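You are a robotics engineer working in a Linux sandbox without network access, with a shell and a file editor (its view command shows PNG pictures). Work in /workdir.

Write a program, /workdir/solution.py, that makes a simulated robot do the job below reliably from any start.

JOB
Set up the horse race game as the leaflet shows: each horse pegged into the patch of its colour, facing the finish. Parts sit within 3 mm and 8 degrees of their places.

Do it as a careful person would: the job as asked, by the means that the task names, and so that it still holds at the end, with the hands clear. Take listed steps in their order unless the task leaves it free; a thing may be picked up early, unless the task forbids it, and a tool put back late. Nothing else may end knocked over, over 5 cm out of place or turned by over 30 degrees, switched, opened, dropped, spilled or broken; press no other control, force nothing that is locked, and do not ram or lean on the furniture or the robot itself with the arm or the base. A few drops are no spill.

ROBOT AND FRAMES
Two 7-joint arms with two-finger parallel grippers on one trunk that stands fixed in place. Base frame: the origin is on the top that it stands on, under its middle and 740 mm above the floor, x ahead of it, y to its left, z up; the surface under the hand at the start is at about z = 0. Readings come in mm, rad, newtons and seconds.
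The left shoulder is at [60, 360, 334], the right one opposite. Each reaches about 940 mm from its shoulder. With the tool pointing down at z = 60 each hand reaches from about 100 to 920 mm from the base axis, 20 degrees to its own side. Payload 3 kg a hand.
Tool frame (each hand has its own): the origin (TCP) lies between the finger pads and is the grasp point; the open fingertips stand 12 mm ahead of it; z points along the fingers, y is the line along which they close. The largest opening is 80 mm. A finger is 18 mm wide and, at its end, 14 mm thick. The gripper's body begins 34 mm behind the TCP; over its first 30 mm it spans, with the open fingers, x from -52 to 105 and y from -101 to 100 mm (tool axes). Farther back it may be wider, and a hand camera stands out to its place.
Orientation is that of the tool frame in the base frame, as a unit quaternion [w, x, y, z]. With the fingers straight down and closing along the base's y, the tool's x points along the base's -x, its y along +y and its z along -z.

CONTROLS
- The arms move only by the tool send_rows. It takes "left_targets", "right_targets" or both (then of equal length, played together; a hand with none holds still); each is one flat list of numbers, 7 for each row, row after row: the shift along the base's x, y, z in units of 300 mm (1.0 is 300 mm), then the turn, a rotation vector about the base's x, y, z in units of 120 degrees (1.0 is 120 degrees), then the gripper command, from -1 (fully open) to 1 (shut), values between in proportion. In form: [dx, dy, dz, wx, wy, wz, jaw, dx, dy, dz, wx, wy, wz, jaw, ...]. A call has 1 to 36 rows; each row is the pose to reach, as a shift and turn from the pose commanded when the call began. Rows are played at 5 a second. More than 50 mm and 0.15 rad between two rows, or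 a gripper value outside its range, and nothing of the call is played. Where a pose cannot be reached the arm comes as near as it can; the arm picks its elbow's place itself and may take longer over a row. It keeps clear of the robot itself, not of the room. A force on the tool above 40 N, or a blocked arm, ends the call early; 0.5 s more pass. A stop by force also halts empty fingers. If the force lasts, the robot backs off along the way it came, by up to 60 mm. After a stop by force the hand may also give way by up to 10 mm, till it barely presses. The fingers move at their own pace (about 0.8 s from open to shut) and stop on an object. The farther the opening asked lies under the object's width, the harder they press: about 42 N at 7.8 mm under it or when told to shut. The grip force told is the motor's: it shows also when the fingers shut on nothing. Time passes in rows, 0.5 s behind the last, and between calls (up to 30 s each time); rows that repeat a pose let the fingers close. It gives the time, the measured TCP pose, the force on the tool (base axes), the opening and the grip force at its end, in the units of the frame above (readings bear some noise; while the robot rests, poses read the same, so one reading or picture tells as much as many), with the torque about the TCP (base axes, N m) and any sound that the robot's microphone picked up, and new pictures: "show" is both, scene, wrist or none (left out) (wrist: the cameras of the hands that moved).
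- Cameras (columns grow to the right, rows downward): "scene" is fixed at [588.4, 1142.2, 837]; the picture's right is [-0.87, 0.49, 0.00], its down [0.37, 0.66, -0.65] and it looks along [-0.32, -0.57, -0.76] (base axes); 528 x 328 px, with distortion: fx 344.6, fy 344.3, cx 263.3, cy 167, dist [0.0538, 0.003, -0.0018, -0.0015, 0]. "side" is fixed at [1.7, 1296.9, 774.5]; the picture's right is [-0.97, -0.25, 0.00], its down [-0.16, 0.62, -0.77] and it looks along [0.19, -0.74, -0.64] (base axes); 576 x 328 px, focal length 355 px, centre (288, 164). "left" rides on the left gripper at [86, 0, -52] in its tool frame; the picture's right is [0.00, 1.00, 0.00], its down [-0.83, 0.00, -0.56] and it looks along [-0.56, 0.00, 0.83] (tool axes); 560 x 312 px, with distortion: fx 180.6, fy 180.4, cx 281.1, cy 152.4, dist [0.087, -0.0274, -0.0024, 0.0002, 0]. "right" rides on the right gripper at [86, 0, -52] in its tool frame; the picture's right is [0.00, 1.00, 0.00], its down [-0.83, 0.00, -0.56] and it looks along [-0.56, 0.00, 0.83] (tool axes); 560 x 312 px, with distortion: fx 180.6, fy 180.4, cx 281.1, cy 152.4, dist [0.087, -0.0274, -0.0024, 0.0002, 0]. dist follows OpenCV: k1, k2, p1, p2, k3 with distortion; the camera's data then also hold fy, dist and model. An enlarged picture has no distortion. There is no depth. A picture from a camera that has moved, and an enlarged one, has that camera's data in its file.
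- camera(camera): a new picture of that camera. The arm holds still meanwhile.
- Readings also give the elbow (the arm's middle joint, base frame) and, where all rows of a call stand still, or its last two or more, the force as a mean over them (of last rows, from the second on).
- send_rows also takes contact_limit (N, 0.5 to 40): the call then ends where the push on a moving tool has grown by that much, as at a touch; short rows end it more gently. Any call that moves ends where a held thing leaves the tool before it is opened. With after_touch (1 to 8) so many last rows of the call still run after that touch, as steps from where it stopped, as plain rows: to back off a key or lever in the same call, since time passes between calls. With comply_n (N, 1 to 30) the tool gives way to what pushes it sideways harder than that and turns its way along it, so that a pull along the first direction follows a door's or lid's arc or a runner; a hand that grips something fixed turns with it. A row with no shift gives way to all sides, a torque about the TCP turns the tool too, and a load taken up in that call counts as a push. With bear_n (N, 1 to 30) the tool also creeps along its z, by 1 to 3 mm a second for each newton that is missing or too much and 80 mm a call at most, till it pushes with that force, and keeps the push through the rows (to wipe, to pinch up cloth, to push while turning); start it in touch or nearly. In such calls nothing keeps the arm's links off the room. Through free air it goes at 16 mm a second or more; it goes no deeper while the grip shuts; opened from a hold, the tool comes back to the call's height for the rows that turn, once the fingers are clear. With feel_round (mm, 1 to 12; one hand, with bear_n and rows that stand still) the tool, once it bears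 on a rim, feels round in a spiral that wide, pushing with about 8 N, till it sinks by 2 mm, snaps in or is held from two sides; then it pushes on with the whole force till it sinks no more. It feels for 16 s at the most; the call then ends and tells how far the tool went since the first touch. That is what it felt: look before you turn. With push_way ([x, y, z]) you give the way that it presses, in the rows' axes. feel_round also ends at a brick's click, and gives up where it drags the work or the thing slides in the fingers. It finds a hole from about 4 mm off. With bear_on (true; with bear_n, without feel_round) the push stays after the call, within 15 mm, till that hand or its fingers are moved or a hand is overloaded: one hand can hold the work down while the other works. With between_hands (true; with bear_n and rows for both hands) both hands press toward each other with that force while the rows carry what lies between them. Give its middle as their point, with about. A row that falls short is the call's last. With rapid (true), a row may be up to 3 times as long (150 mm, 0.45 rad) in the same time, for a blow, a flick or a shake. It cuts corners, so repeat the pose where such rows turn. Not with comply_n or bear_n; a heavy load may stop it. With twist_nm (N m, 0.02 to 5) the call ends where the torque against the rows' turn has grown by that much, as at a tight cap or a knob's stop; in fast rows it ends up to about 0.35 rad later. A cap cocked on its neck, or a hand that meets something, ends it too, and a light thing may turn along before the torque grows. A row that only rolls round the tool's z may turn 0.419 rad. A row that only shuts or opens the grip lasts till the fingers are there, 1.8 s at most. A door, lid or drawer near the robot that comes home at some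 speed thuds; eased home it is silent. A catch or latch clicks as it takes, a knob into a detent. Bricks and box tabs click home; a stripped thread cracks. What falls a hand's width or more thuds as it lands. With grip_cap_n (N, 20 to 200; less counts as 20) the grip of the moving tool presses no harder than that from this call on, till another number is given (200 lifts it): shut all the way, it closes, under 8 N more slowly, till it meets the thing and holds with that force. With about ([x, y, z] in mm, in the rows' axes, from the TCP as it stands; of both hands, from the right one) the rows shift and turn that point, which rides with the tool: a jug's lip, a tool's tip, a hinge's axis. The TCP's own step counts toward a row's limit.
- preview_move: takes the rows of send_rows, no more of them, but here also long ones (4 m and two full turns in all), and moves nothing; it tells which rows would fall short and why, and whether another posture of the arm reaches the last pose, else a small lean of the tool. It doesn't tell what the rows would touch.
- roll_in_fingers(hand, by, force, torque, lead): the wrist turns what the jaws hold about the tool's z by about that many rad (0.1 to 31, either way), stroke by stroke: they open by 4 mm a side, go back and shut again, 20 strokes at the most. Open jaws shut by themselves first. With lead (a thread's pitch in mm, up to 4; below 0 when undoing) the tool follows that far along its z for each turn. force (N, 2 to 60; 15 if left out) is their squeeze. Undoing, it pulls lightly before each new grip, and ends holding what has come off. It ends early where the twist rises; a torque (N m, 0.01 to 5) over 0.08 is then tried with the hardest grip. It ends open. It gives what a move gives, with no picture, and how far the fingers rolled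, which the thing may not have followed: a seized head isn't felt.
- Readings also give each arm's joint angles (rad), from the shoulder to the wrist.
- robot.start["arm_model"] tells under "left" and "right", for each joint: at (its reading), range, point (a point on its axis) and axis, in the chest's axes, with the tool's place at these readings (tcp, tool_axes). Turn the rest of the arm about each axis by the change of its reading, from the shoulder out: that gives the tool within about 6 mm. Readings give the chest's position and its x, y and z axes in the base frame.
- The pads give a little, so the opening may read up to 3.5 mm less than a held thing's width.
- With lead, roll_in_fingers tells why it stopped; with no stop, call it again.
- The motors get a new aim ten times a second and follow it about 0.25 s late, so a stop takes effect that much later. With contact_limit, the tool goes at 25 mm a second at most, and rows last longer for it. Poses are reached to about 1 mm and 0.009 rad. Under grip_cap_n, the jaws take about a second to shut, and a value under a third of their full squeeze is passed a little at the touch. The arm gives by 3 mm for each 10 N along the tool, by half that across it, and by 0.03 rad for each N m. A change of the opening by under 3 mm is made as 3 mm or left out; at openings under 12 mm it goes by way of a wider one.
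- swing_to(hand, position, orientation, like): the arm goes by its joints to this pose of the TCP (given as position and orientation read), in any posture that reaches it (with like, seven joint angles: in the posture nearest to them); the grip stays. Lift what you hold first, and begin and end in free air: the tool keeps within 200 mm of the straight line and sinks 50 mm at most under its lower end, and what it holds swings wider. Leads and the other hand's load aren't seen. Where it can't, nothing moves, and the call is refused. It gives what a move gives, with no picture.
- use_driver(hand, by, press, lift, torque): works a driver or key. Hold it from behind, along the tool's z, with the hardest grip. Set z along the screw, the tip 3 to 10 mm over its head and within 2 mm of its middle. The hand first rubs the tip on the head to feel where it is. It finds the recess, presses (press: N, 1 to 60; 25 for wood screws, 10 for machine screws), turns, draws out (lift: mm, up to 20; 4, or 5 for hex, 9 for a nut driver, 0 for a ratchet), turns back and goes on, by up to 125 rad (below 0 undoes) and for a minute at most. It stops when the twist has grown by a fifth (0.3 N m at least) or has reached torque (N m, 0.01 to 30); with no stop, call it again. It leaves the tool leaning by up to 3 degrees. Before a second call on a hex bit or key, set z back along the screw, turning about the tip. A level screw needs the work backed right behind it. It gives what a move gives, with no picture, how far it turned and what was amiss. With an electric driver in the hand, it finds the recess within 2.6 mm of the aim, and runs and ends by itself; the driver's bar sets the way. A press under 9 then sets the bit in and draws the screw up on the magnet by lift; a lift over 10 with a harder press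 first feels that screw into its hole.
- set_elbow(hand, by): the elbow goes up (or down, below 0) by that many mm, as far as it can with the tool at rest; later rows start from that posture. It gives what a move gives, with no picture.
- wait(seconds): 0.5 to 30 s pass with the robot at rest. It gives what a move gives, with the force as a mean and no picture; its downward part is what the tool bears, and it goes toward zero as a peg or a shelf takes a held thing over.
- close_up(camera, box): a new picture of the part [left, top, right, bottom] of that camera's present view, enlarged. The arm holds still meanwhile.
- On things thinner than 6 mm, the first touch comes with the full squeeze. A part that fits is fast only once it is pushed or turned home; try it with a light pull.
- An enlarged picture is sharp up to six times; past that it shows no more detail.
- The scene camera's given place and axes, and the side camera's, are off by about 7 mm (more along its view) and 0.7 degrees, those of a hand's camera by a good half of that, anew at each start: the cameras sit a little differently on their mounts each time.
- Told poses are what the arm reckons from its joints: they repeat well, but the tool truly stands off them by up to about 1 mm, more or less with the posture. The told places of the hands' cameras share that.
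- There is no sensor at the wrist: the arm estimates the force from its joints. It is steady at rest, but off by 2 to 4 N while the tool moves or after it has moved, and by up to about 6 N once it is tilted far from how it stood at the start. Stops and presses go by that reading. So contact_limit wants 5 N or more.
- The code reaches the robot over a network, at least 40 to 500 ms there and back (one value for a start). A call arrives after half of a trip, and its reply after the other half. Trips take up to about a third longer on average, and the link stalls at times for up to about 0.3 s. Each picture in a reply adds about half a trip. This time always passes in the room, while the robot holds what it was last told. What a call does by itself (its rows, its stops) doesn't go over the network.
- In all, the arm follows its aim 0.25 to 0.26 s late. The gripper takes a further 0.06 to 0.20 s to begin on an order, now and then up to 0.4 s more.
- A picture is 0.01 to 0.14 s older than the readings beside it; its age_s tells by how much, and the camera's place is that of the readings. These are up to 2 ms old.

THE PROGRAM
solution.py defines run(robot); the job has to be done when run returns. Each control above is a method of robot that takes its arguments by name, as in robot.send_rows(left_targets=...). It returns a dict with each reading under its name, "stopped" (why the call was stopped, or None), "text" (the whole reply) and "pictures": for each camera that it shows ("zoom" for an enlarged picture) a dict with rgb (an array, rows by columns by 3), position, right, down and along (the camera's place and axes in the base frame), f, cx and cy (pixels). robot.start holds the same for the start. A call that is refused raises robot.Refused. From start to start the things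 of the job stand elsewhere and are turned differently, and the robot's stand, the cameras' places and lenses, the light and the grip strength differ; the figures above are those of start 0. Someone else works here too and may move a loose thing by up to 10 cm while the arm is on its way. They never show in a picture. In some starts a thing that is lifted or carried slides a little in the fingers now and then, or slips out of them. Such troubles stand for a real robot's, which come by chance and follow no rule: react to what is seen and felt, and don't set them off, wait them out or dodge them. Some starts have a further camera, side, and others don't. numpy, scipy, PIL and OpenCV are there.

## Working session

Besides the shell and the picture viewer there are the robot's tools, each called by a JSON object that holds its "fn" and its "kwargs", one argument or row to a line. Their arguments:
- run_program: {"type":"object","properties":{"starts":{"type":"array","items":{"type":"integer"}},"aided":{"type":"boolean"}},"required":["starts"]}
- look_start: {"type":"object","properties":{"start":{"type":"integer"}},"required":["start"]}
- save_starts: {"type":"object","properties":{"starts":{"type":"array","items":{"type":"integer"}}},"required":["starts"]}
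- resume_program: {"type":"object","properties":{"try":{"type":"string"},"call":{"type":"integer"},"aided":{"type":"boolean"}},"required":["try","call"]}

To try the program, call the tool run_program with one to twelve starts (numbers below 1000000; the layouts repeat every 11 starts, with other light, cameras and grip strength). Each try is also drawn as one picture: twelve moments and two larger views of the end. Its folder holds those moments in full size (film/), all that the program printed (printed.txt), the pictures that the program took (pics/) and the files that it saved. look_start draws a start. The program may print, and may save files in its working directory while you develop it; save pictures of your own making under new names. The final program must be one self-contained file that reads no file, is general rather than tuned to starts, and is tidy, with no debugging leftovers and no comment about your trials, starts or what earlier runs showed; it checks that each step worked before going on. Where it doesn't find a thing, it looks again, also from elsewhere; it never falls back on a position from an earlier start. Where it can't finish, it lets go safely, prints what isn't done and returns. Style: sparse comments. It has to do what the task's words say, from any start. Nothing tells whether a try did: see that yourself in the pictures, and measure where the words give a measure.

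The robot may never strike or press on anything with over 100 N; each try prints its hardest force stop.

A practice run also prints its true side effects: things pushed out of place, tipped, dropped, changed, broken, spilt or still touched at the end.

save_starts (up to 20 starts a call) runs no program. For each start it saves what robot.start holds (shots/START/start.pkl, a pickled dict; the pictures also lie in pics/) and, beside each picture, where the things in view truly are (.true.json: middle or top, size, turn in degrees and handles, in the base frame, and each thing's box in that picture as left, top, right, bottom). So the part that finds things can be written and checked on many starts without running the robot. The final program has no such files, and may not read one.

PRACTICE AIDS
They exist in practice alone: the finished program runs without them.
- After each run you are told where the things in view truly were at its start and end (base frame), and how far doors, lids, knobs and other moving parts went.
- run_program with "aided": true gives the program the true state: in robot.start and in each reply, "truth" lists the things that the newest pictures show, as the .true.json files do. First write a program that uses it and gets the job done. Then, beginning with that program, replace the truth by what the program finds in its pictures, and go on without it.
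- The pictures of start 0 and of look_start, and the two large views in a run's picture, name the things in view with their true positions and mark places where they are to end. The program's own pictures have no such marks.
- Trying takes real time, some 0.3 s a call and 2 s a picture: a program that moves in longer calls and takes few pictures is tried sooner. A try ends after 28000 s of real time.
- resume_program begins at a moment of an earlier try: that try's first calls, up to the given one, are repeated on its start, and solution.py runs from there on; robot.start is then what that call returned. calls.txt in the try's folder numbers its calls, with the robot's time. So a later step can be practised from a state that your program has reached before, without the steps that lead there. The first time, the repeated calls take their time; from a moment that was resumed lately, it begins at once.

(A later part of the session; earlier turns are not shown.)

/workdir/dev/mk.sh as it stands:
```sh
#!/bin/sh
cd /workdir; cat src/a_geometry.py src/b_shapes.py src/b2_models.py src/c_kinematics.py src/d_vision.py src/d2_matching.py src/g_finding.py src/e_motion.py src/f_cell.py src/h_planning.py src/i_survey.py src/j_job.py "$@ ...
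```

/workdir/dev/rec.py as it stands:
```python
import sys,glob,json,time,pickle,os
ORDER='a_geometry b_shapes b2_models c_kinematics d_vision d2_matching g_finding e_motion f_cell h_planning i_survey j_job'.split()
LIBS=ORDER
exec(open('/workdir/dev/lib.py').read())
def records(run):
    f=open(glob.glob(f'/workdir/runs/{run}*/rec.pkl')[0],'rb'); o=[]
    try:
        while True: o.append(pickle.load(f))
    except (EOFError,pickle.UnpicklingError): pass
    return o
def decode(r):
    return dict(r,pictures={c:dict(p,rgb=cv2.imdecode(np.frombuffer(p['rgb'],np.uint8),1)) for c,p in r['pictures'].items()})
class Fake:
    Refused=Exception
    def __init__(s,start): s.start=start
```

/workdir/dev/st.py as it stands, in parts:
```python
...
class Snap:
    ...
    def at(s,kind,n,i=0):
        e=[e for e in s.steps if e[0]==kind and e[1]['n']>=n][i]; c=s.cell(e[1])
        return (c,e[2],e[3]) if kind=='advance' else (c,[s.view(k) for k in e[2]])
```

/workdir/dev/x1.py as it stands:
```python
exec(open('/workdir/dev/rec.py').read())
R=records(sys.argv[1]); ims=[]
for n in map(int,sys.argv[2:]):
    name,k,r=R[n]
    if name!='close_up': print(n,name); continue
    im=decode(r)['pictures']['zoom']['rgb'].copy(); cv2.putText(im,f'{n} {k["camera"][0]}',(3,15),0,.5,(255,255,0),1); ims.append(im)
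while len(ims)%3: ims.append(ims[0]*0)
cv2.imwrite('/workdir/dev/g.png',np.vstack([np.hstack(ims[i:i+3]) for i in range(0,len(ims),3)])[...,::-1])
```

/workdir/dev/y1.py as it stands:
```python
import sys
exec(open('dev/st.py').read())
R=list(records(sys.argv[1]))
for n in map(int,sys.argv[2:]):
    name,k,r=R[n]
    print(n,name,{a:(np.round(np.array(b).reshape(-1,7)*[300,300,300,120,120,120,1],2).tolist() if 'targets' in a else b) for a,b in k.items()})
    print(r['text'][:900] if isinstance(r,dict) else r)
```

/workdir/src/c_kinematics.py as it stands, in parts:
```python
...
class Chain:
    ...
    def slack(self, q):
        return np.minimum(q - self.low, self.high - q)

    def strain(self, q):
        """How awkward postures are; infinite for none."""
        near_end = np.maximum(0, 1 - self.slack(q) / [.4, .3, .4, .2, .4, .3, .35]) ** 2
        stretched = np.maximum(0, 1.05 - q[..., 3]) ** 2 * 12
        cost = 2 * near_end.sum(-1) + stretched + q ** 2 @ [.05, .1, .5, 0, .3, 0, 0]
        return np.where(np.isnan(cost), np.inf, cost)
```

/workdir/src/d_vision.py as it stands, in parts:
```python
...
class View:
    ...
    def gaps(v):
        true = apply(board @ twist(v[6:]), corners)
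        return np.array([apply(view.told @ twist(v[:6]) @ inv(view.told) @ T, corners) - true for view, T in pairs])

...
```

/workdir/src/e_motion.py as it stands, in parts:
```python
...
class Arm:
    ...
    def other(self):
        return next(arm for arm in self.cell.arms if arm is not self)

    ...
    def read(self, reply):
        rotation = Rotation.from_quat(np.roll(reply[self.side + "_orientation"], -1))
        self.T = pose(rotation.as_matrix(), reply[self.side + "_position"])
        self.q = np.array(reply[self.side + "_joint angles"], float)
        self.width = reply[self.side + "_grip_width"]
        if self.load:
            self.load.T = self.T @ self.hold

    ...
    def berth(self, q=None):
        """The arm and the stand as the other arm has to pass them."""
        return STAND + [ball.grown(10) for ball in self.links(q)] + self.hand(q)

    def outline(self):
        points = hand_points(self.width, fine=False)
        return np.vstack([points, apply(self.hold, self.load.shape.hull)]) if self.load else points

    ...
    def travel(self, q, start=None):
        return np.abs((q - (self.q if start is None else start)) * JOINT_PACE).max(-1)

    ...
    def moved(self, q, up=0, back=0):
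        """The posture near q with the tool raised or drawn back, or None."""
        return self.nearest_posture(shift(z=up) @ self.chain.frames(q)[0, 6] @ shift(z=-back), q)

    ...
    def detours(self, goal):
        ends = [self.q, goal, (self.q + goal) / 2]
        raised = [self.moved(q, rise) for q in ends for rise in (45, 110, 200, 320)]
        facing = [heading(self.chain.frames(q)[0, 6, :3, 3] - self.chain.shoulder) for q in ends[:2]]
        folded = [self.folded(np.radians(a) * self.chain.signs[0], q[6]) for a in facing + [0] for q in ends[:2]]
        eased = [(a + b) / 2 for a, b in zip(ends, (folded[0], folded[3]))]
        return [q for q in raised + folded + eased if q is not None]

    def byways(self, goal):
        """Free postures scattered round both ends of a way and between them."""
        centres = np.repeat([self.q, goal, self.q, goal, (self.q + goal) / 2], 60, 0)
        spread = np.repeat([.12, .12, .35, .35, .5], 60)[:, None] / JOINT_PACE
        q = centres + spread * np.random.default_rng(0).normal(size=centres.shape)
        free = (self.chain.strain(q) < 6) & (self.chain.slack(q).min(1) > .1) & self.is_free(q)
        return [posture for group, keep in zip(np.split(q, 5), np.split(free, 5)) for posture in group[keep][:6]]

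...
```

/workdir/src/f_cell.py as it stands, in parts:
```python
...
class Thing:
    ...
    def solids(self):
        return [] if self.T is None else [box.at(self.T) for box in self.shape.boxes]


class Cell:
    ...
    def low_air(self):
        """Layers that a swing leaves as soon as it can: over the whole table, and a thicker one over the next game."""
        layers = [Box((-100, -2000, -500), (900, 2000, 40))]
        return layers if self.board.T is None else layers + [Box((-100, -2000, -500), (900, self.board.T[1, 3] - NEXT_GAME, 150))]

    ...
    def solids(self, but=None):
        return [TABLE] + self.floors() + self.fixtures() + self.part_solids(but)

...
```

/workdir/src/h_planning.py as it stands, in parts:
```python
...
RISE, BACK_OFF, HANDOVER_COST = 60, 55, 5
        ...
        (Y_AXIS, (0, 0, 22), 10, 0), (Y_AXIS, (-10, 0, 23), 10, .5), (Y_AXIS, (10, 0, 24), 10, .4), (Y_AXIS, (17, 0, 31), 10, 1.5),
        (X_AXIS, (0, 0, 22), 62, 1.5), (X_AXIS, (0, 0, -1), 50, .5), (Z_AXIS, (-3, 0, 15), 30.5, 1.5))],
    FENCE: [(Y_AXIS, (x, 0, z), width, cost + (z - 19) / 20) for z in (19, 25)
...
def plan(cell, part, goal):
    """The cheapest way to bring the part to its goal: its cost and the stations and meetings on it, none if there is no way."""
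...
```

```bash
cd /workdir && cp src_bak14/h_planning.py src/ && sh dev/mk.sh && grep -h -B6 -A6 "was stopped" runs/046_start1108/log.txt runs/048_start1432/log.txt | cut -c1-330; echo; sed -n '/=== *yellow/,/=== *blue/p' runs/048_start1432/log.txt | head -48 | cut -c1-220
```

```text
left_ft_torque: [-0.52, -0.17, -0.21]
left_grip_width: 17.9
left_finger_force: 0.1
left_joint angles: [0.009, -0.452, -0.009, 2.353, -0.002, 1.237, -0.796]
left_elbow: [-3.9, 3
 267  398.8  112    SOUND heard: thud
 267  398.8  112 HALT in place the right arm was stopped
 267  398.8  112  plan purple horse [ 325.5 -443.5  417. ] 2.1 [r c2.1 tilt15 roll-0 at[-0.  0. 22.] w6+7]
 267  398.8  112   place
 268  400.9  112 HALT in place the purple horse slipped out
 268  400.9  112 HUNT purple horse
 275  406.8  113 tour [array([ 455.3, -633. ,  380.3])]
 280  409.8  113 tour [array([ 560.5, -347.4,  356.6])]
--
left_force: [-0.5, 1.4, -0.2]
left_ft_torque: [-0.14, -0.09, -0.12]
left_grip_width: 24.1
left_finger_force: 0.0
left_joint angles: [-1.08, 0.08, 1.129, 2.88, -1.946, -0.257, -1.78]
left_elbow: [154.2, 378.
 209  364.8  113 HALT in pick the left arm was stopped
 209  364.8  114  plan orange horse [469.3 405.2  24.7] 2.9 [l c0.5 tilt15 roll-0 at[-0. -0. 22.] w10+14] [l c2.3 tilt15 roll0 at[-0. -0. 22.] w10+7]
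 209  364.8  114   pick
 213  371.7  114     fit inspect horse 0.71 [ 0.6 -0.1  0.3 -0.   0.1  0.4] yaw -42.4 tilt 0.1 
 215  376.4  114    closed True 10.0 10
 217  377.6  114     gauge 0.74 0.74 0.74 0.48 0.74 0.74 0.75 0.74 n8 0.75  [ 0.1 -0.1 -0.3] [-0.2  0.  -0.1] tilt 0.6 
 217  377.6  114  plan orange horse [468.7 404.6  84. ] 2.3 [l c2.3 tilt15 roll-0 at[ 0. -0. 22.] w11+7]

  73  105.5   66 ===  yellow horse [-132.   18.    0.]
  73  105.5   67  plan yellow horse [ 99.6 173.1  24.5] 2.1 [r c0.3 tilt15 roll-0 at[ 0.  0. 22.] w62+14] [r c0.3 tilt15 roll-0 at[ 0.  0. 22.] w62+7]
  73  105.5   67   pick
  82  152.8   67     fit inspect horse 0.78 [-0.1  0.3 -0.3  0.  -0.   0.3] yaw -136.5 tilt 0.2 
  84  157.8   67    closed True 58.8 62
  86  159.9   70     gauge 0.29 0.29 0.29 0.21 0.29 0.30 0.29 0.31 n68 0.35  [0. 0. 0.] [ 0.  0. -0.] tilt 0.2 
  88  164.0   73     gauge 0.25 0.30 0.27 0.24 0.28 0.29 0.27 0.30 n68 0.31  [0. 0. 0.] [ 0.  0. -0.] tilt 0.2 
  88  164.0   73  plan yellow horse [ 98.6 174.1 143.6] 0.3 [r c0.3 tilt15 roll-0 at[ 0. -0. 22.] w60+7]
  88  164.0   73   place
  92  171.3   76     gauge 0.26 0.27 0.29 0.27 0.26 0.26 0.26 0.26 n68 0.32  [0. 0. 0.] [ 0.  0. -0.] tilt 0.1 
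  92  171.3   76     fit aim board 0.68 [-0.3 -0.4 -0.6  0.1 -0.  -0. ] yaw -90.0 tilt 0.1 
  94  176.9   78     gauge 0.28 0.28 0.30 0.28 0.30 0.29 0.29 0.28 n68 0.32  [0. 0. 0.] [ 0.  0. -0.] tilt 0.3 
  94  176.9   78     fit aim board 0.66 [-0.   0.1 -0.5  0.1 -0.  -0. ] yaw -90.0 tilt 0.1 
  95  181.5   78    rows r 7 [352.3 312.6  50.9] F [ 2.2 -2.3  1.9] w 58.2  the force on the tool changed by as much as was a
  95  181.5   78    INSERT False 7.2 [0.1 0.2 7.1]
  97  182.7   82     gauge 0.28 0.28 0.26 0.25 0.31 0.29 0.29 0.28 n68 0.33  [0. 0. 0.] [ 0.  0. -0.] tilt 0.1 
  97  182.7   82     fit aim board 0.65 [ 0.  -0.2 -0.5  0.1 -0.   0. ] yaw -90.0 tilt 0.1 
  98  188.1   82    rows r 7 [352.4 311.9  50.6] F [ 0.6 -1.   0.4] w 57.9  the force on the tool changed by as much as was a
  98  188.1   82    INSERT False 7.0 [ 0.  -0.2  6.9]
 100  189.3   85     gauge 0.25 0.31 0.28 0.24 0.27 0.30 0.39 0.31 n68 0.39  [0. 0. 0.] [ 0.  0. -0.] tilt 0.1 
 100  189.3   85     fit aim board 0.66 [-0.3  0.2 -0.6  0.1 -0.   0. ] yaw -90.0 tilt 0.1 
 101  194.9   85    rows r 7 [352.4 312.1  45.9] F [ 1.5 -0.8 -0.3] w 55.6  the force on the tool changed by as much as was a
 102  194.9   88     gauge 0.20 0.20 0.22 0.20 0.18 0.22 0.23 0.22 n67 0.77 SLID [-1.  -2.4 -8.9] [ 1.8 -2.2  0.3] tilt 2.9 
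 102  194.9   88    INSERT False 2.1 [ 0.4 -0.1  2.1]
 103  199.4   88 HALT in place the yellow horse did not go in
 103  199.4   92  plan yellow horse [354.5 314.2 108.2] NO WAY
 103  199.4   92 SET ASIDE
 107  215.9   95    rows r 3 [ 558.  -164.3   21.6] F [ 3.   0.7 -0.5] w 54.9  the force on the tool changed by as much as was a
 109  218.3   95 HUNT yellow horse
 114  220.7   96 tour [array([374.3, -65.2, 377.2])]
 119  223.8   96 tour [array([ 374.8, -365.3,  376.4])]
 119  223.8   97     seat yellow horse False False 0.00 0.00 0.00 0.00 
 119  223.8   98    search yellow horse [(1.06, 556, -167, 25), (1.05, 556, -167, 25), (0.81, 557, -168, 25), (0.72, 554, -169, 25)]
 119  223.8   98 stock; missing [] True
 119  223.8   98  found yellow horse [ 556.4 -167.4   24.7] tilt 0 0 
 119  223.8   99  plan yellow horse [ 556.4 -167.4   24.7] 2.7 [r c0.0 tilt0 roll0 at[-0. -0. 22.] w10+14] [r c2.7 tilt0 roll0 at[-0. -0. 22.] w10+7]
 119  223.8   99   pick
 124  232.2   99     fit inspect horse 0.69 [ 0.3 -0.1 -0.3 -0.1  0.1 -0.1] yaw 117.8 tilt 0.2 
 126  236.8   99    closed True 10.0 10
 128  238.0   99     gauge 0.70 0.70 0.70 0.69 0.70 0.69 0.70 0.69 n8 0.70  [-0.3  0.2 -0.1] [ 0.  -0.   0.1] tilt 0.2 
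 128  238.0  100  plan yellow horse [ 556.2 -168.1   83.8] 2.7 [r c2.7 tilt0 roll0 at[ 0.  0. 23.] w11+7]
 128  238.0  100   place
 132  244.3  100     gauge 0.65 0.66 0.66 0.66 0.66 0.66 0.66 0.66 n8 0.66  [ 0.3  0.1 -0.3] [0.1 0.2 0.1] tilt 0.3 
 132  244.3  100     fit aim board 0.77 [ 0.5 -0.  -0.2 -0.1  0.  -0. ] yaw -90.0 tilt 0.1 
 134  247.6  101     gauge 0.65 0.65 0.65 0.65 0.65 0.65 0.65 0.65 n8 0.65  [ 0.2  0.2 -0.3] [-0.1  0.1  0. ] tilt 0.3 
 134  247.6  101     fit aim board 0.81 [-0.4  0.  -0.5 -0.   0.1  0. ] yaw -90.0 tilt 0.1 
 135  250.4  101    rows r 7 [353.4 313.2  44.8] F [ 2.  -2.3  1.2] w 10.0  the force on the tool changed by as much as was a
 136  250.4  101     gauge 0.77 0.52 0.53 0.67 0.75 0.62 0.53 n7 0.77  [ 0.1  0.2 -0.3] [-0.2  0.3  0. ] tilt 0.4 
```

```bash
cd /workdir && python3 dev/x1.py 048_start1432 82 86 88 92 100 102; python3 dev/y1.py 048_start1432 208 209 | cut -c1-420 | grep -E "^[0-9]|left_pos|left_force|left_joint|stop|left_elb"; sed -n '/=== *orange/,/ 209 /p' runs/048_start1432/log.txt | head -8 | cut -c1-400;  grep -B12 "HALT in place the right arm was stopped" runs/046_start1108/log.txt | cut -c1-300 | head -8
```

```text
208 send_rows {'left_targets': [[0.0, 0.0, 0.0, 0.0, 0.0, 0.0, 0.4]]}
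left_position: [244.4, 238.1, 104.7]
left_force: [0.2, 2.1, 0.1]
left_joint angles: [-1.173, 0.086, 1.225, 2.894, -2.417, -0.274, -2.222]
left_elbow: [153.0, 380.0, 645.9]
209 swing_to {'hand': 'left', 'position': [469.26038929230435, 405.3061004367911, 91.99567006724018], 'like': [-0.8088809467560591, 0.17195751427738148, 0.7301804311012208, 2.735879655098023, 0.6702060224078137, 0.1293490505824313, 1.6388587822955594], 'orientation': [0.04765684978075157, 0.9229984169005498, -0.36199011095752337, 0.12151504695721366]}
left_position: [303.7, 203.7, 116.6]
left_force: [-0.5, 1.4, -0.2]
left_joint angles: [-1.08, 0.08, 1.129, 2.88, -1.946, -0.257, -1.78]
left_elbow: [154.2, 378.0, 646.1]
stops so far: 1
stopped (left hand): the arm was blocked (arm near the robot's body); the commanded pose is now the measured one
 207  360.6  113 ===  orange horse [-132.  -54.    0.]
 207  360.6  113  plan orange horse [469.3 405.2  24.7] 2.9 [l c0.5 tilt15 roll-0 at[-0. -0. 22.] w10+14] [l c2.3 tilt15 roll0 at[-0. -0. 22.] w10+7]
 207  360.6  113   pick
 209  364.8  113    SWING STOPPED t: 364.8
 277  465.0  127 ===  orange horse [-132.  -54.    0.]
 277  465.0  127 ===  purple horse [-68. -18.   0.]
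 277  465.0  127 ===  fence [-104.  122.    0.]
 277  465.0  133  plan fence [ 361.  -103.9   30. ] 4.0 [l c0.1 tilt0 roll0 at[48.  0. 30.] w10+14] [l c1.8 tilt4 roll4 at[48.  0. 30.] w10+7]
 259  376.0  109   REFUSED swing_to right [ 471.6 -733.1  421.2] it found no way there; nothing moved
 263  385.0  110   REFUSED swing_to right [ 525.1 -684.9  237.9] it found no way there; nothing moved
 267  398.8  112    SWING STOPPED t: 398.8
left_position: [474.8, 360.2, 401.5]
left_orientation: [0.002, 0.388, 0.922, -0.001]
left_force: [-0.2, 4.1, -0.6]
left_ft_torque: [-0.52, -0.17, -0.21]
left_grip_width: 17.9
```

View /workdir/dev/g.png

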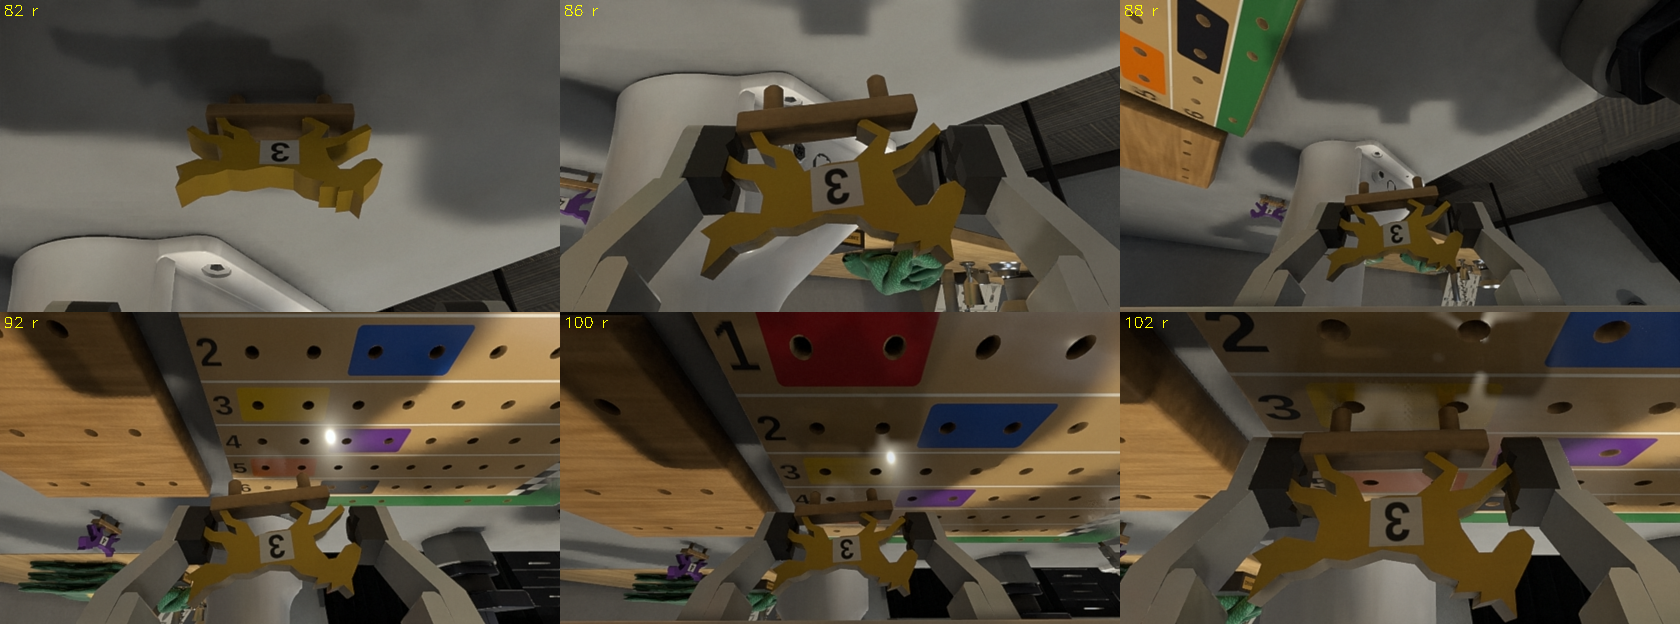

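```bash
cd /workdir && for d in runs/04[0-8]_*; do [ -f $d/log.txt ] && grep -A1 -E "closed (True|False) [0-9.]+ (62|50)$" $d/log.txt | grep -v '^--' | paste - - | awk -v d=$(basename $d) '{print d,$0}' | tr -s ' ' | cut -c1-190; done | head -50
```

```text
040_start881 160 280.3 99 closed True 48.8 50	 162 281.6 99 gauge 0.82 0.83 0.83 0.36 0.53 0.83 0.83 0.83 n8 0.83 [-0.3 0.4 -1.3] [ 0.1 -0.3 -0. ] tilt 92.6 
040_start882 84 176.5 75 closed True 61.9 62	 86 177.9 76 gauge 0.81 0.82 0.82 0.82 0.82 0.82 0.82 0.81 n8 0.82 [-0.4 -0.2 -0.2] [-0. 0.4 0. ] tilt 0.2 
040_start884 187 289.0 100 closed True 61.9 62	 189 290.2 100 gauge 0.83 0.83 0.83 0.83 0.83 0.83 0.50 0.83 n8 0.83 [ 0.2 0.1 -0.1] [ 0. -0.2 -0.1] tilt 0.2 
040_start885 188 380.9 103 closed True 61.9 62	 189 382.5 103 rows l 3 [352.4 828. 91.3] F [ 1. 2.5 -2. ] w 32.4 the held thing left the tool; the commanded pose 
040_start885 205 411.1 108 closed True 61.9 62	 207 412.6 108 gauge 0.77 0.77 0.77 0.77 0.77 0.77 0.77 0.77 n8 0.77 [ 0.1 0.3 -0.2] [-0. 0.1 -0. ] tilt 0.3 
040_start887 158 295.2 94 closed True 49.6 50	 162 303.0 94 gauge 0.82 0.82 0.82 0.65 0.62 0.82 0.82 0.82 n8 0.82 [-0.4 0.2 -0.5] [0.1 0. 1.2] tilt 108.2 
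040_start887 217 401.3 105 closed True 61.9 62	 219 402.6 105 gauge 0.78 0.79 0.79 0.79 0.79 0.79 0.79 0.79 n8 0.79 [0.2 0.2 0.4] [-0.2 0.4 0. ] tilt 0.1 
040_start888 145 243.3 73 closed True 62.0 62	 147 244.7 73 gauge 0.78 0.79 0.78 0.79 0.79 0.79 0.79 0.79 n8 0.79 [ 0.3 0.3 -0.5] [-0.5 0. 0.2] tilt 0.4 
040_start888 191 330.9 85 closed True 62.0 62	 193 332.3 85 gauge 0.72 0.73 0.73 0.73 0.74 0.73 0.73 0.73 n8 0.74 [-0.3 0.3 0.1] [-0.3 0.3 0.2] tilt 0.4 
040_start889 219 345.8 98 closed True 60.8 62	 221 347.1 99 gauge 0.83 0.82 0.82 0.82 0.82 0.82 0.82 0.83 n8 0.83 [ 0.1 0.3 -0.1] [-0.1 0.1 -0. ] tilt 0.4 
040_start897 85 145.3 63 closed True 49.2 50	 87 146.6 64 gauge 0.81 0.82 0.81 0.60 0.63 0.82 0.82 0.82 n8 0.82 [-0.6 0.5 -0.2] [-0.1 -0.1 0.2] tilt 93.2 
040_start897 175 282.9 77 closed True 49.2 50	 177 284.1 78 gauge 0.62 0.66 0.66 0.65 0.69 0.58 0.62 0.69 n8 0.69 SLID [-3.4 0.1 -0.1] [ 0.4 0.1 -1. ] tilt 93.2 
040_start897 216 352.4 88 closed True 61.4 62	 218 353.8 88 gauge 0.60 0.62 0.62 0.59 0.61 0.63 0.52 0.53 n8 0.63 [-0.3 -0.2 -0.8] [ 1.4 -0.1 -0.7] tilt 7.5 
040_start897 258 419.5 97 closed True 49.2 50	 260 421.0 97 gauge 0.78 0.78 0.78 0.54 0.53 0.78 0.78 0.78 n8 0.78 [-0.3 0.5 -0.4] [-0.3 0.1 1.1] tilt 92.9 
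042_start991 130 291.7 76 closed True 49.3 50	 132 293.3 76 gauge 0.84 0.84 0.84 0.53 0.54 0.84 0.84 0.84 n8 0.84 [-0.2 -0.2 -0.7] [-0.1 -0.2 0. ] tilt 92.7 
042_start992 84 167.9 70 closed True 61.8 62	 86 169.3 70 gauge 0.82 0.83 0.83 0.83 0.83 0.83 0.83 0.83 n8 0.83 [ 0.2 0. -0.5] [ 0. 0.2 -0.1] tilt 0.4 
042_start994 182 271.9 84 closed True 62.0 62	 184 273.1 84 gauge 0.76 0.76 0.76 0.76 0.76 0.76 0.52 0.76 n8 0.76 [ 0.1 -0.1 -0.5] [ 0.2 0. -0.2] tilt 0.4 
042_start995 194 284.0 90 closed True 61.9 62	 196 285.2 91 gauge 0.79 0.80 0.80 0.80 0.79 0.79 0.80 0.80 n8 0.80 [ 0.3 -0.3 -0.6] [-0.1 -0. -0. ] tilt 0.3 
042_start996 178 293.1 100 closed True 61.3 62	 180 294.3 101 gauge 0.57 0.59 0.59 0.59 0.59 0.58 0.45 0.53 n8 0.59 [-0.5 -0.1 0.3] [ 1.2 -0.6 -0.3] tilt 7.2 
042_start997 162 297.3 94 closed True 53.2 50	 166 305.7 94 gauge 0.79 0.79 0.57 0.62 0.62 0.79 0.75 0.79 n8 0.79 [-0. -1.7 -0.6] [ 0.4 -0.1 0.1] tilt 106.9 
042_start997 226 414.9 105 closed True 62.0 62	 228 416.2 105 gauge 0.75 0.75 0.75 0.75 0.75 0.75 0.75 0.75 n8 0.75 [ 0.5 -0.4 -0.4] [-0. 0.3 0.2] tilt 0.3 
042_start998 141 224.9 71 closed True 61.8 62	 143 226.4 71 gauge 0.79 0.80 0.80 0.80 0.80 0.80 0.80 0.80 n8 0.80 [ 0. 0.1 -0.6] [-0.3 -0.1 -0.2] tilt 0.3 
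042_start998 188 314.4 83 closed True 60.9 62	 190 315.8 84 gauge 0.75 0.75 0.75 0.75 0.75 0.75 0.75 0.75 n8 0.75 [ 0.4 -0.1 0.1] [0.1 0.3 0. ] tilt 0.2 
042_start999 218 332.1 98 closed True 61.3 62	 220 333.3 98 gauge 0.78 0.78 0.78 0.78 0.78 0.78 0.78 0.78 n8 0.78 [-0.1 0.9 -0.5] [-0.3 0.3 0.1] tilt 0.2 
045_start994 181 275.2 81 closed True 62.0 62	 183 276.6 81 gauge 0.75 0.75 0.75 0.75 0.76 0.75 0.52 0.75 n8 0.76 [ 0.1 0. -0.4] [ 0. -0.1 -0.3] tilt 0.2 
046_start1101 163 312.4 93 closed True 49.0 50	 165 313.8 93 gauge 0.80 0.80 0.80 0.48 0.45 0.80 0.80 0.80 n8 0.80 [-0.2 0.1 -1.3] [-0. -0.3 0.2] tilt 92.6 
046_start1101 239 446.1 105 closed True 49.0 50	 241 447.5 105 gauge 0.79 0.80 0.51 0.62 0.49 0.80 0.80 0.80 n8 0.80 [-0.5 -0.3 -0.6] [-0.2 -0.3 -0.3] tilt 92.9 
046_start1101 308 602.0 124 closed True 51.8 50	 313 611.2 124 gauge 0.72 0.73 0.72 0.72 0.71 0.72 0.74 0.72 n8 0.74 [-0.5 -0.5 -0.5] [ 0.7 0.1 -0.7] tilt 81.9 
046_start1102 88 152.4 73 closed True 61.9 62	 90 153.6 73 gauge 0.73 0.73 0.73 0.74 0.73 0.73 0.73 0.73 n8 0.74 [-0.5 0.5 -0.5] [-0.5 0.4 -0. ] tilt 0.1 
046_start1103 189 327.9 97 closed True 49.3 50	 191 329.2 98 gauge 0.77 0.77 0.53 0.62 0.55 0.77 0.77 0.77 n8 0.77 [-0.1 0.2 -0.6] [0.1 0.1 0.1] tilt 92.8 
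046_start1104 267 477.1 143 closed True 61.9 62	 269 478.7 143 gauge 0.70 0.71 0.71 0.71 0.71 0.53 0.52 0.52 n8 0.71 [ 0.5 -0.2 -0.4] [-0.1 -0.4 -0.3] tilt 0.6 
046_start1105 192 328.9 85 closed True 61.9 62	 194 330.4 85 gauge 0.82 0.82 0.82 0.83 0.82 0.82 0.82 0.82 n8 0.83 [ 0.1 -0.2 -0.4] [-0.1 -0. -0.1] tilt 0.4 
046_start1106 175 276.2 94 closed True 61.5 62	 177 277.4 94 gauge 0.55 0.57 0.57 0.57 0.57 0.57 0.37 0.47 n8 0.57 [-0.5 -0.5 -1. ] [ 1.2 -0.3 -0.6] tilt 7.4 
046_start1107 165 336.9 89 closed True 52.7 50	 169 345.2 90 gauge 0.84 0.76 0.75 0.62 0.68 0.77 0.73 0.76 n8 0.84 [ 0.2 -1.7 0.4] [-0. 0. 0.1] tilt 106.8 
046_start1107 228 464.7 100 closed True 61.9 62	 230 466.2 101 gauge 0.74 0.76 0.76 0.76 0.76 0.76 0.76 0.76 n8 0.76 [-0.3 -0.1 -0.1] [-0.2 0.4 0.1] tilt 0.1 
046_start1108 205 287.5 94 closed True 61.9 62	 207 288.6 94 gauge 0.82 0.82 0.82 0.82 0.82 0.82 0.82 0.82 n8 0.82 [-0.3 0.2 -0. ] [ 0.1 -0.2 -0.2] tilt 0.3 
046_start1108 256 374.9 107 closed True 61.9 62	 258 376.0 107 gauge 0.78 0.78 0.78 0.78 0.78 0.79 0.78 0.78 n8 0.79 [-0.1 0.4 -0.4] [-0.2 0.3 0. ] tilt 0.2 
046_start1108 301 485.1 168 closed True 49.4 50	 303 486.3 171 gauge 0.43 0.78 0.78 0.46 0.46 0.78 0.47 0.77 n68 0.78 SLID [0.2 0.3 1.9] [ 0.3 -6. -0.3] tilt 84.5 
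046_start1109 189 317.0 87 closed True 61.3 62	 191 318.2 87 gauge 0.67 0.68 0.68 0.67 0.67 0.67 0.68 0.67 n8 0.68 [ 0.2 0.3 -1.1] [-0.2 0.3 -0.1] tilt 0.4 
047_start1320 249 432.4 156 closed True 49.3 50	 251 433.7 157 gauge 0.71 0.72 0.72 0.42 0.42 0.71 0.72 0.72 n8 0.72 [ 0.4 0.4 -0.4] [ 0. -0.3 -0.1] tilt 93.2 
047_start1321 122 223.9 77 closed True 49.1 50	 124 225.2 77 gauge 0.84 0.84 0.84 0.50 0.51 0.84 0.84 0.84 n8 0.84 [-0.1 -0.1 -0.8] [ 0. -0.1 -0. ] tilt 92.8 
047_start1322 81 164.8 73 closed True 62.0 62	 83 166.1 74 gauge 0.84 0.84 0.84 0.84 0.84 0.84 0.84 0.84 n8 0.84 [-0.6 0.2 -0.5] [-0.1 0.2 -0.1] tilt 0.5 
047_start1324 181 335.3 100 closed True 61.9 62	 183 336.8 101 gauge 0.79 0.79 0.79 0.79 0.79 0.79 0.51 0.79 n8 0.79 [ 0.1 0.4 -0.1] [-0.1 -0.3 0.1] tilt 0.3 
047_start1325 146 251.9 82 closed True 61.9 62	 148 253.3 83 gauge 0.78 0.78 0.78 0.78 0.78 0.78 0.78 0.78 n8 0.78 [-0.1 -0.4 -0. ] [ 0.1 0. -0.1] tilt 0.3 
047_start1326 181 282.1 98 closed True 60.9 62	 183 283.3 99 gauge 0.59 0.59 0.39 0.39 0.59 0.59 0.41 0.58 n8 0.59 [ 0.1 -0.6 0.3] [ 3.1 0.1 -1.2] tilt 5.9 
047_start1327 209 333.3 115 closed True 50.0 50	 213 340.9 115 gauge 0.74 0.74 0.74 0.47 0.74 0.74 0.74 0.74 n8 0.74 [-0.9 0.4 -0.4] [0.1 0. 0.4] tilt 107.6 
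047_start1327 275 452.8 131 closed True 61.9 62	 277 453.9 131 gauge 0.65 0.66 0.66 0.66 0.67 0.66 0.66 0.66 n8 0.67 [-0.1 0.1 -0.3] [ 0.2 0.4 -0. ] tilt 0.3 
047_start1328 140 213.0 73 closed True 61.9 62	 142 214.3 74 gauge 0.78 0.79 0.79 0.79 0.79 0.79 0.79 0.79 n8 0.79 [-0.4 0.2 -0. ] [-0.3 -0.4 -0.2] tilt 0.3 
047_start1328 186 293.8 87 closed True 60.9 62	 188 295.0 87 gauge 0.75 0.76 0.76 0.76 0.76 0.76 0.76 0.76 n8 0.76 [ 0.1 0.3 -0. ] [-0.1 0.4 -0. ] tilt 0.2 
047_start1329 181 349.4 92 closed True 62.1 62	 183 350.8 92 gauge 0.68 0.69 0.69 0.69 0.69 0.69 0.69 0.69 n8 0.69 [ 0. 0.2 -0.7] [ 0.4 0.2 -0.2] tilt 0.3 
```

```bash
cd /workdir && sed -i 's/(X_AXIS, (0, 0, 22), 62, 1.5)/(X_AXIS, (0, 0, 25), 62, 1.5)/' src/h_planning.py && sh dev/mk.sh && grep -n -B14 -m1 "no way there" runs/048_start1430/log.txt | cut -c1-200; grep -A32 -m1 "no way there" runs/048_start1430/log.txt | cut -c1-200
```

```text
81- 140  217.8   70     gauge 0.66 0.66 0.66 0.53 0.66 0.66 0.66 0.56 n8 0.66  [ 0.9  0.3 -0.6] [ 0.3  0.1 -0.1] tilt 0.2 
82- 140  217.8   70     fit aim board 0.74 [-0.1 -0.1  0.8 -0.1 -0.2 -0. ] yaw -91.8 tilt 0.2 
83- 141  220.4   70    rows l 7 [231.1 541.6  43.7] F [0.5 0.7 1.2] w 9.9  the force on the tool changed by as much as was a
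84- 142  220.4   70     gauge 0.66 0.39 0.46 0.56 0.61 0.64 0.61 n7 0.66  [ 0.5  0.3 -1. ] [0.3 0.3 0.2] tilt 0.4 
85- 142  220.4   70    INSERT True 0.1 [-0.3  0.1  0. ]
86- 145  223.6   70     seat black horse True True 0.66 0.34 0.55 0.37 
87- 145  223.6   70 ===  orange horse [-132.  -54.    0.]
88- 145  223.6   71  plan orange horse [457.8 686.6  24.7] 2.3 [l c0.2 tilt15 roll-0 at[ 0.  0. 22.] w10+14] [l c2.1 tilt15 roll0 at[ 0.  0. 22.] w10+7]
89- 145  223.6   71   pick
90- 149  229.4   71     fit inspect horse 0.65 [ 0.2  0.7  0.5  0.1 -0.  -0. ] yaw -16.3 tilt 0.1 
91- 151  233.6   71    closed True 9.9 10
92- 153  234.7   71     gauge 0.75 0.75 0.75 0.73 0.63 0.74 0.75 0.75 n8 0.75  [-0.2  0.4  0.4] [ 0.2 -0.1  0. ] tilt 0.2 
93- 153  234.7   71  plan orange horse [459.2 687.7  85.1] 2.1 [l c2.1 tilt15 roll0 at[-0. -0. 23.] w11+7]
94- 153  234.7   71   place
95: 154  234.7   71   REFUSED swing_to left [267.9 603.  104.4] it found no way there; nothing moved
 154  234.7   71   REFUSED swing_to left [267.9 603.  104.4] it found no way there; nothing moved
 159  244.8   72     gauge 0.75 0.75 0.75 0.73 0.76 0.76 0.77 0.77 n8 0.77  [-0.3  0.4  0.6] [ 0.2 -0.1  0. ] tilt 0.3 
 159  244.8   72     fit aim board 0.76 [ 0.3 -0.6 -0.1  0.1  0.1  0.1] yaw -91.7 tilt 0.1 
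 161  247.7   72     gauge 0.74 0.74 0.74 0.62 0.75 0.74 0.74 0.74 n8 0.75  [0.3 0.4 0.3] [0.2 0.  0. ] tilt 0.4 
 161  247.7   72     fit aim board 0.79 [ 0.4  0.2  0.3  0.  -0.   0.1] yaw -91.6 tilt 0.1 
 162  250.4   72    rows l 7 [268.5 601.8  44.3] F [-0.1 -0.1  1. ] w 9.9  the force on the tool changed by as much as was a
 163  250.4   72     gauge 0.78 0.65 0.69 0.73 0.61 0.63 0.62 n7 0.78  [ 0.1  0.2 -0.1] [ 0.5 -0.1  0.1] tilt 0.2 
 163  250.4   72    INSERT True 0.2 [-0.3  0.1  0.2]
 166  253.2   73     seat orange horse True True 0.72 0.51 0.50 0.52 
 166  253.2   73 ===  purple horse [-68. -18.   0.]
 166  253.2   73  plan purple horse [129.7 868.4  24.6] 2.4 [l c0.2 tilt15 roll0 at[-0. -0. 22.] w10+14] [l c2.1 tilt15 roll0 at[-0. -0. 22.] w10+7]
 166  253.2   73   pick
 171  259.8   73     fit inspect horse 0.67 [ 0.9  0.1  0.1  0.  -0.  -0. ] yaw -136.1 tilt 0.1 
 171  259.8   73     fit inspect horse 0.51 [ 1.3  0.4 -0.   0.   0.  -0.4] yaw 43.9 tilt 0.1 
 173  264.1   73    closed True 9.9 10
 175  265.2   74     gauge 0.67 0.67 0.68 0.66 0.67 0.67 0.67 0.66 n8 0.68  [-0.1  0.4 -0. ] [ 0.3 -0.  -0.1] tilt 0.2 
 175  265.2   74  plan purple horse [131. 869.  85.] 2.1 [l c2.1 tilt15 roll0 at[ 0.  0. 22.] w11+7]
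 175  265.2   74   place
 181  275.9   76     gauge 0.68 0.67 0.67 0.62 0.64 0.68 0.68 0.58 n8 0.68  [ 0.1  0.4 -0.1] [ 0.2  0.  -0. ] tilt 0.0 
 181  275.9   76     fit aim board 0.76 [-0.4  0.2  0.2 -0.2 -0.2 -0.1] yaw -91.7 tilt 0.2 
 183  278.9   77     gauge 0.69 0.69 0.69 0.56 0.68 0.69 0.69 0.56 n8 0.69  [ 0.3  0.4 -0.3] [ 0.3 -0.  -0.1] tilt 0.1 
 183  278.9   77     fit aim board 0.81 [-0.3 -0.3  0.5 -0.1 -0.2  0. ] yaw -91.7 tilt 0.2 
 184  281.5   77    rows l 7 [302.7 538.3  43.8] F [-0.6 -1.4  0.1] w 9.9  the force on the tool changed by as much as was a
 185  281.5   77     gauge 0.73 0.56 0.54 0.67 0.51 0.57 0.63 n7 0.73  [ 0.3  0.4 -0.4] [ 0.3  0.  -0. ] tilt 0.4 
 185  281.5   77    INSERT True 0.3 [-0.4 -0.   0.2]
 188  284.0   77     seat purple horse True True 0.64 0.55 0.58 0.38 
 188  284.0   77 REVIEW
 192  290.7   78 tour [array([265.1, 832.2, 377.2])]
 192  290.7   78     fit review board 0.69 [ 0.2 -1.1  0.  -0.   0.   0. ] yaw -91.7 tilt 0.0 
 192  290.7   78     seat yellow horse True True 0.60 0.41 0.38 0.44 
 192  290.7   78     seat blue horse True True 0.73 0.40 0.37 0.41 
 192  290.7   78     seat red horse True True 0.66 0.34 0.32 0.34 
 192  290.7   79     seat black horse True True 0.57 0.36 0.41 0.43 
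```

```bash
cd /workdir && grep -n -B12 -m1 "has no way there" runs/048_start1430/log.txt | cut -c1-200; grep -A28 -m1 "has no way there" runs/048_start1430/log.txt | cut -c1-200
```

```text
165- 230  342.1   86     gauge 0.71 0.45 0.49 0.65 0.69 0.67 0.59 n7 0.71  [ 0.3  0.2 -0.5] [ 0.3  0.2 -0. ] tilt 0.3 
166- 230  342.1   86    INSERT True 0.6 [0.1 0.5 0.2]
167- 233  345.2   86     seat fence True True 0.61 0.51 0.64 0.58 
168- 233  345.2   86 ===  fence [-104. -122.    0.]
169- 233  345.2   91  plan fence [110.5 222.8   5. ] 24.0 [l c8.7 tilt15 roll-0 at[ 33. -13.  18.] w20+14] <meet [508. 373. 199.] w8> <meet [390. 359. 170.] w8> [l c1.4 tilt45 roll0 at[27.  0. 28.] w8
170- 233  345.2  101  plan fence [ 77.  107.9  20. ] 9.3 [l c5.4 tilt4 roll-4 at[-24.   0.  24.] w8+15] [l c3.6 tilt0 roll0 at[-24.   0.  24.] w8+7]
171- 233  345.2  101   pick
172- 239  372.5  103     fit inspect fence 0.67 [ 1.3  1.6  0.2 -0.  -0.   0.4] yaw -69.9 tilt 0.0 
173- 241  376.8  104    closed True 7.3 8
174- 243  378.0  104     gauge 0.60 0.60 0.60 0.42 0.51 0.59 0.45 0.49 n8 0.60  [-0.3  0.3 -0.1] [ 0.6  0.3 -0.2] tilt 4.4 
175- 243  378.0  104  plan fence [ 78.7 109.4  80.6] 3.6 [l c3.6 tilt1 roll1 at[-24.  -0.  23.] w8+7]
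176- 243  378.0  104   place
177: 243  378.0  106 HALT in place the left arm has no way there
 243  378.0  106 HALT in place the left arm has no way there
 243  378.0  106  plan fence [ 78.7 109.4  80.6] 6.4 [l c6.4 tilt1 roll1 at[-24.  -0.  23.] w8+7]
 243  378.0  106   place
 243  378.0  110 HALT in place the left arm has no way there
 243  378.0  110  plan fence [ 78.7 109.4  80.6] 9.3 [l c9.3 tilt1 roll1 at[-24.  -0.  23.] w8+7]
 243  378.0  110   place
 243  378.0  112 HALT in place the left arm has no way there
 243  378.0  116  plan fence [ 78.7 109.4  80.6] 12.0 [l c12.0 tilt1 roll1 at[-24.  -0.  23.] w8+7]
 243  378.0  116   place
 243  378.0  119 HALT in place the left arm has no way there
 243  378.0  119 SET ASIDE
 243  378.0  124 HALT in set_aside the left arm has no way there
 243  378.0  124 SET ASIDE
 243  378.0  130 HALT in set_aside the left arm has no way there
 243  378.0  130 SET ASIDE
 243  378.0  136 HALT in set_aside the left arm has no way there
 244  411.4  136    rows l 3 [ 71.2 132.4  33.1] F [ 0.5 -1.5  0.4] w 7.3  the force on the tool changed by as much as was a
 246  413.6  136 HUNT fence
 249  431.1  149   REFUSED swing_to left [329.9 267.9 675.3] it found no way there; nothing moved
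 257  439.1  149 tour [array([327.8, 298.7, 377.5])]
 262  441.5  150 tour [array([392.3,  72.1, 376.9])]
 262  441.5  150     seat fence False False 0.00 0.00 0.00 0.00 
 262  441.5  150     seat fence False False 0.00 0.00 0.00 0.00 
 262  441.5  155    search fence [(0.75, 98, 110, 5), (0.6, 108, 115, 20), (0.45, 101, 111, 5), (0.42, 112, 116, 20), (0.31, 196, -10, 20)]
 262  441.5  175     FLIP fence ['tumbled_finds'] [272.9 105.9  17.2] [ 0.1 -0.2 -1. ]
 262  441.5  175     FLIP fence ['tumbled_finds'] [271.5 105.6  20.6] [ 0.3 -0.1 -1. ]
 262  441.5  175     FLIP fence ['tumbled_finds'] [272.4 105.6  19.3] [ 0.2 -0.3 -0.9]
 262  441.5  175     FLIP fence ['tumbled_finds'] [273.4 106.6  26. ] [ 0.2 -0.2 -1. ]
 262  441.5  175    tumbled fence [(0.83, 102, 113, 12, 90), (0.82, 102, 113, 12, 89), (0.82, 102, 113, 12, 89), (0.81, 102, 113, 12, 90)]
```

```bash
cd /workdir && cat > dev/t1.py <<'E'
exec(open('dev/st.py').read())
import time
S=Snap('048_start1430'); c,name,slot=S.at('advance',243)
a=c.arms[0]; np.set_printoptions(precision=2); print(a.q,a.T[:3,3],a.chain.slack(a.q[None]),a.chain.strain(a.q[None]))
w=plan(c,a.load,c.board.T@slot); st=w[1][1]; goal=a.moved(st.q,RISE); print(goal)
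groups=[c.solids(a.load),a.other.berth()]+[[l] for l in c.low_air()]; pts=a.outline()
print(a.gaps(np.array([a.q,goal]),pts,*groups))
for rise in (20,45,110,200,320):
    q=a.moved(a.q,rise)
    print(rise,q, None if q is None else a.gaps(np.linspace(a.q,q,12),pts,*groups).min(0))
b=a.detours(goal); print(len(b),len(a.byways(goal)))
for q in b+a.byways(goal):
    g=a.gaps(np.linspace(a.q,q,int(a.travel(q)/.025)+3),pts,*groups); print(round(a.travel(q),2),g.min(0),g.argmin(0))
E
python3 dev/t1.py
```

```text
[ 1.64  0.1  -0.28  2.74 -2.84 -0.31 -3.29] [ 70.7 132.4  94. ] [[1.23 1.63 2.58 0.3  0.03 0.26 0.36]] [4.36]
[-0.45  0.22 -0.71  2.57 -2.77 -0.43  0.05]
[[ 69.21  16.28  25.    25.    20.2   10.88]
 [132.85  25.    24.17  25.    25.    25.  ]]
20 [ 2.52  0.07 -1.17  2.75 -2.8  -0.38 -3.33] [55.05 16.27 25.   25.   20.2  10.88]
45 [ 0.34 -0.11  1.01  2.75 -2.79 -0.47 -3.33] [52.33 16.28 25.   17.94 20.2   2.25]
110 None None
200 None None
320 None None
10 19
1.3 [52.33 16.28 25.   17.92 20.2   2.21] [53  0  0 28  0 31]
1.29 [28.67 16.28 25.   25.   20.2   2.9 ] [53  0  0  0  0 13]
1.99 [ 69.21 -23.09  25.   -19.09  20.2  -58.15] [ 0 11  0 11  0  8]
1.99 [ 69.21 -23.66  25.   -19.66  20.2  -56.23] [ 0 16  0 16  0  9]
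2.68 [ 69.21  13.57  25.    18.83  20.2  -47.93] [ 0  4  0  4  0 12]
2.68 [ 69.21  13.21  25.    18.83  20.2  -44.64] [ 0  6  0  6  0 20]
1.99 [ 69.21  -0.11  25.     4.03  20.2  -56.11] [0 7 0 7 0 8]
1.99 [ 69.21   4.77  25.     8.77  20.2  -51.45] [ 0  5  0  5  0 14]
0.99 [ 69.21 -22.82  25.   -18.82  20.2  -58.54] [ 0 11  0 11  0  8]
2.38 [69.21 16.28 15.11 25.   20.2  -8.06] [ 0  0 46  0  0  6]
2.13 [69.21 16.28 25.   25.   20.2  -4.37] [0 0 0 0 0 9]
2.38 [59.62 16.28 19.35 25.   18.24  1.89] [26  0 80  0 26 11]
1.95 [69.21 16.28 25.   25.   20.2  -6.62] [0 0 0 0 0 9]
2.05 [57.72 16.28 16.54 25.   19.92  4.85] [36  0 74  0 11 10]
2.04 [63.81 16.28  8.75 25.   19.    3.48] [27  0 67  0 44 10]
1.93 [69.21 16.28 -1.44 25.   16.59 -1.22] [ 0  0 63  0 23  9]
0.63 [ 69.21  16.28  25.    25.    20.2  -25.17] [ 0  0  0  0  0 10]
2.4 [ 69.21  13.84  -1.03  19.25  13.5  -14.23] [ 0  7 41  7 16 10]
1.72 [69.21 16.28 17.96 25.   19.17 -0.53] [ 0  0 53  0 10 10]
2.36 [69.21 16.28 25.   25.   20.2  -5.07] [0 0 0 0 0 8]
2.41 [69.21 16.28 25.   25.   20.2  -5.26] [ 0  0  0  0  0 11]
2.19 [69.21 16.28 25.   25.   20.2  -0.48] [ 0  0  0  0  0 11]
2.49 [69.21 16.28 25.   25.   20.2  -6.42] [ 0  0  0  0  0 10]
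0.74 [ 69.21   7.49  23.91  12.22  14.85 -72.89] [ 0  3 27  3  4 12]
1.32 [69.21 16.28 25.   25.   20.2  -7.97] [0 0 0 0 0 9]
1.63 [ 69.21  16.28 -16.76  21.74  20.2  -45.5 ] [ 0  0 50  3  0  8]
1.39 [69.21 16.28 25.   25.   20.2  -8.58] [0 0 0 0 0 5]
1.23 [ 69.21  16.28  25.    25.    20.2  -14.54] [0 0 0 0 0 8]
1.59 [ 69.21   3.41  -2.69   7.57  20.2  -60.49] [ 0  5 51  6  0 15]
```

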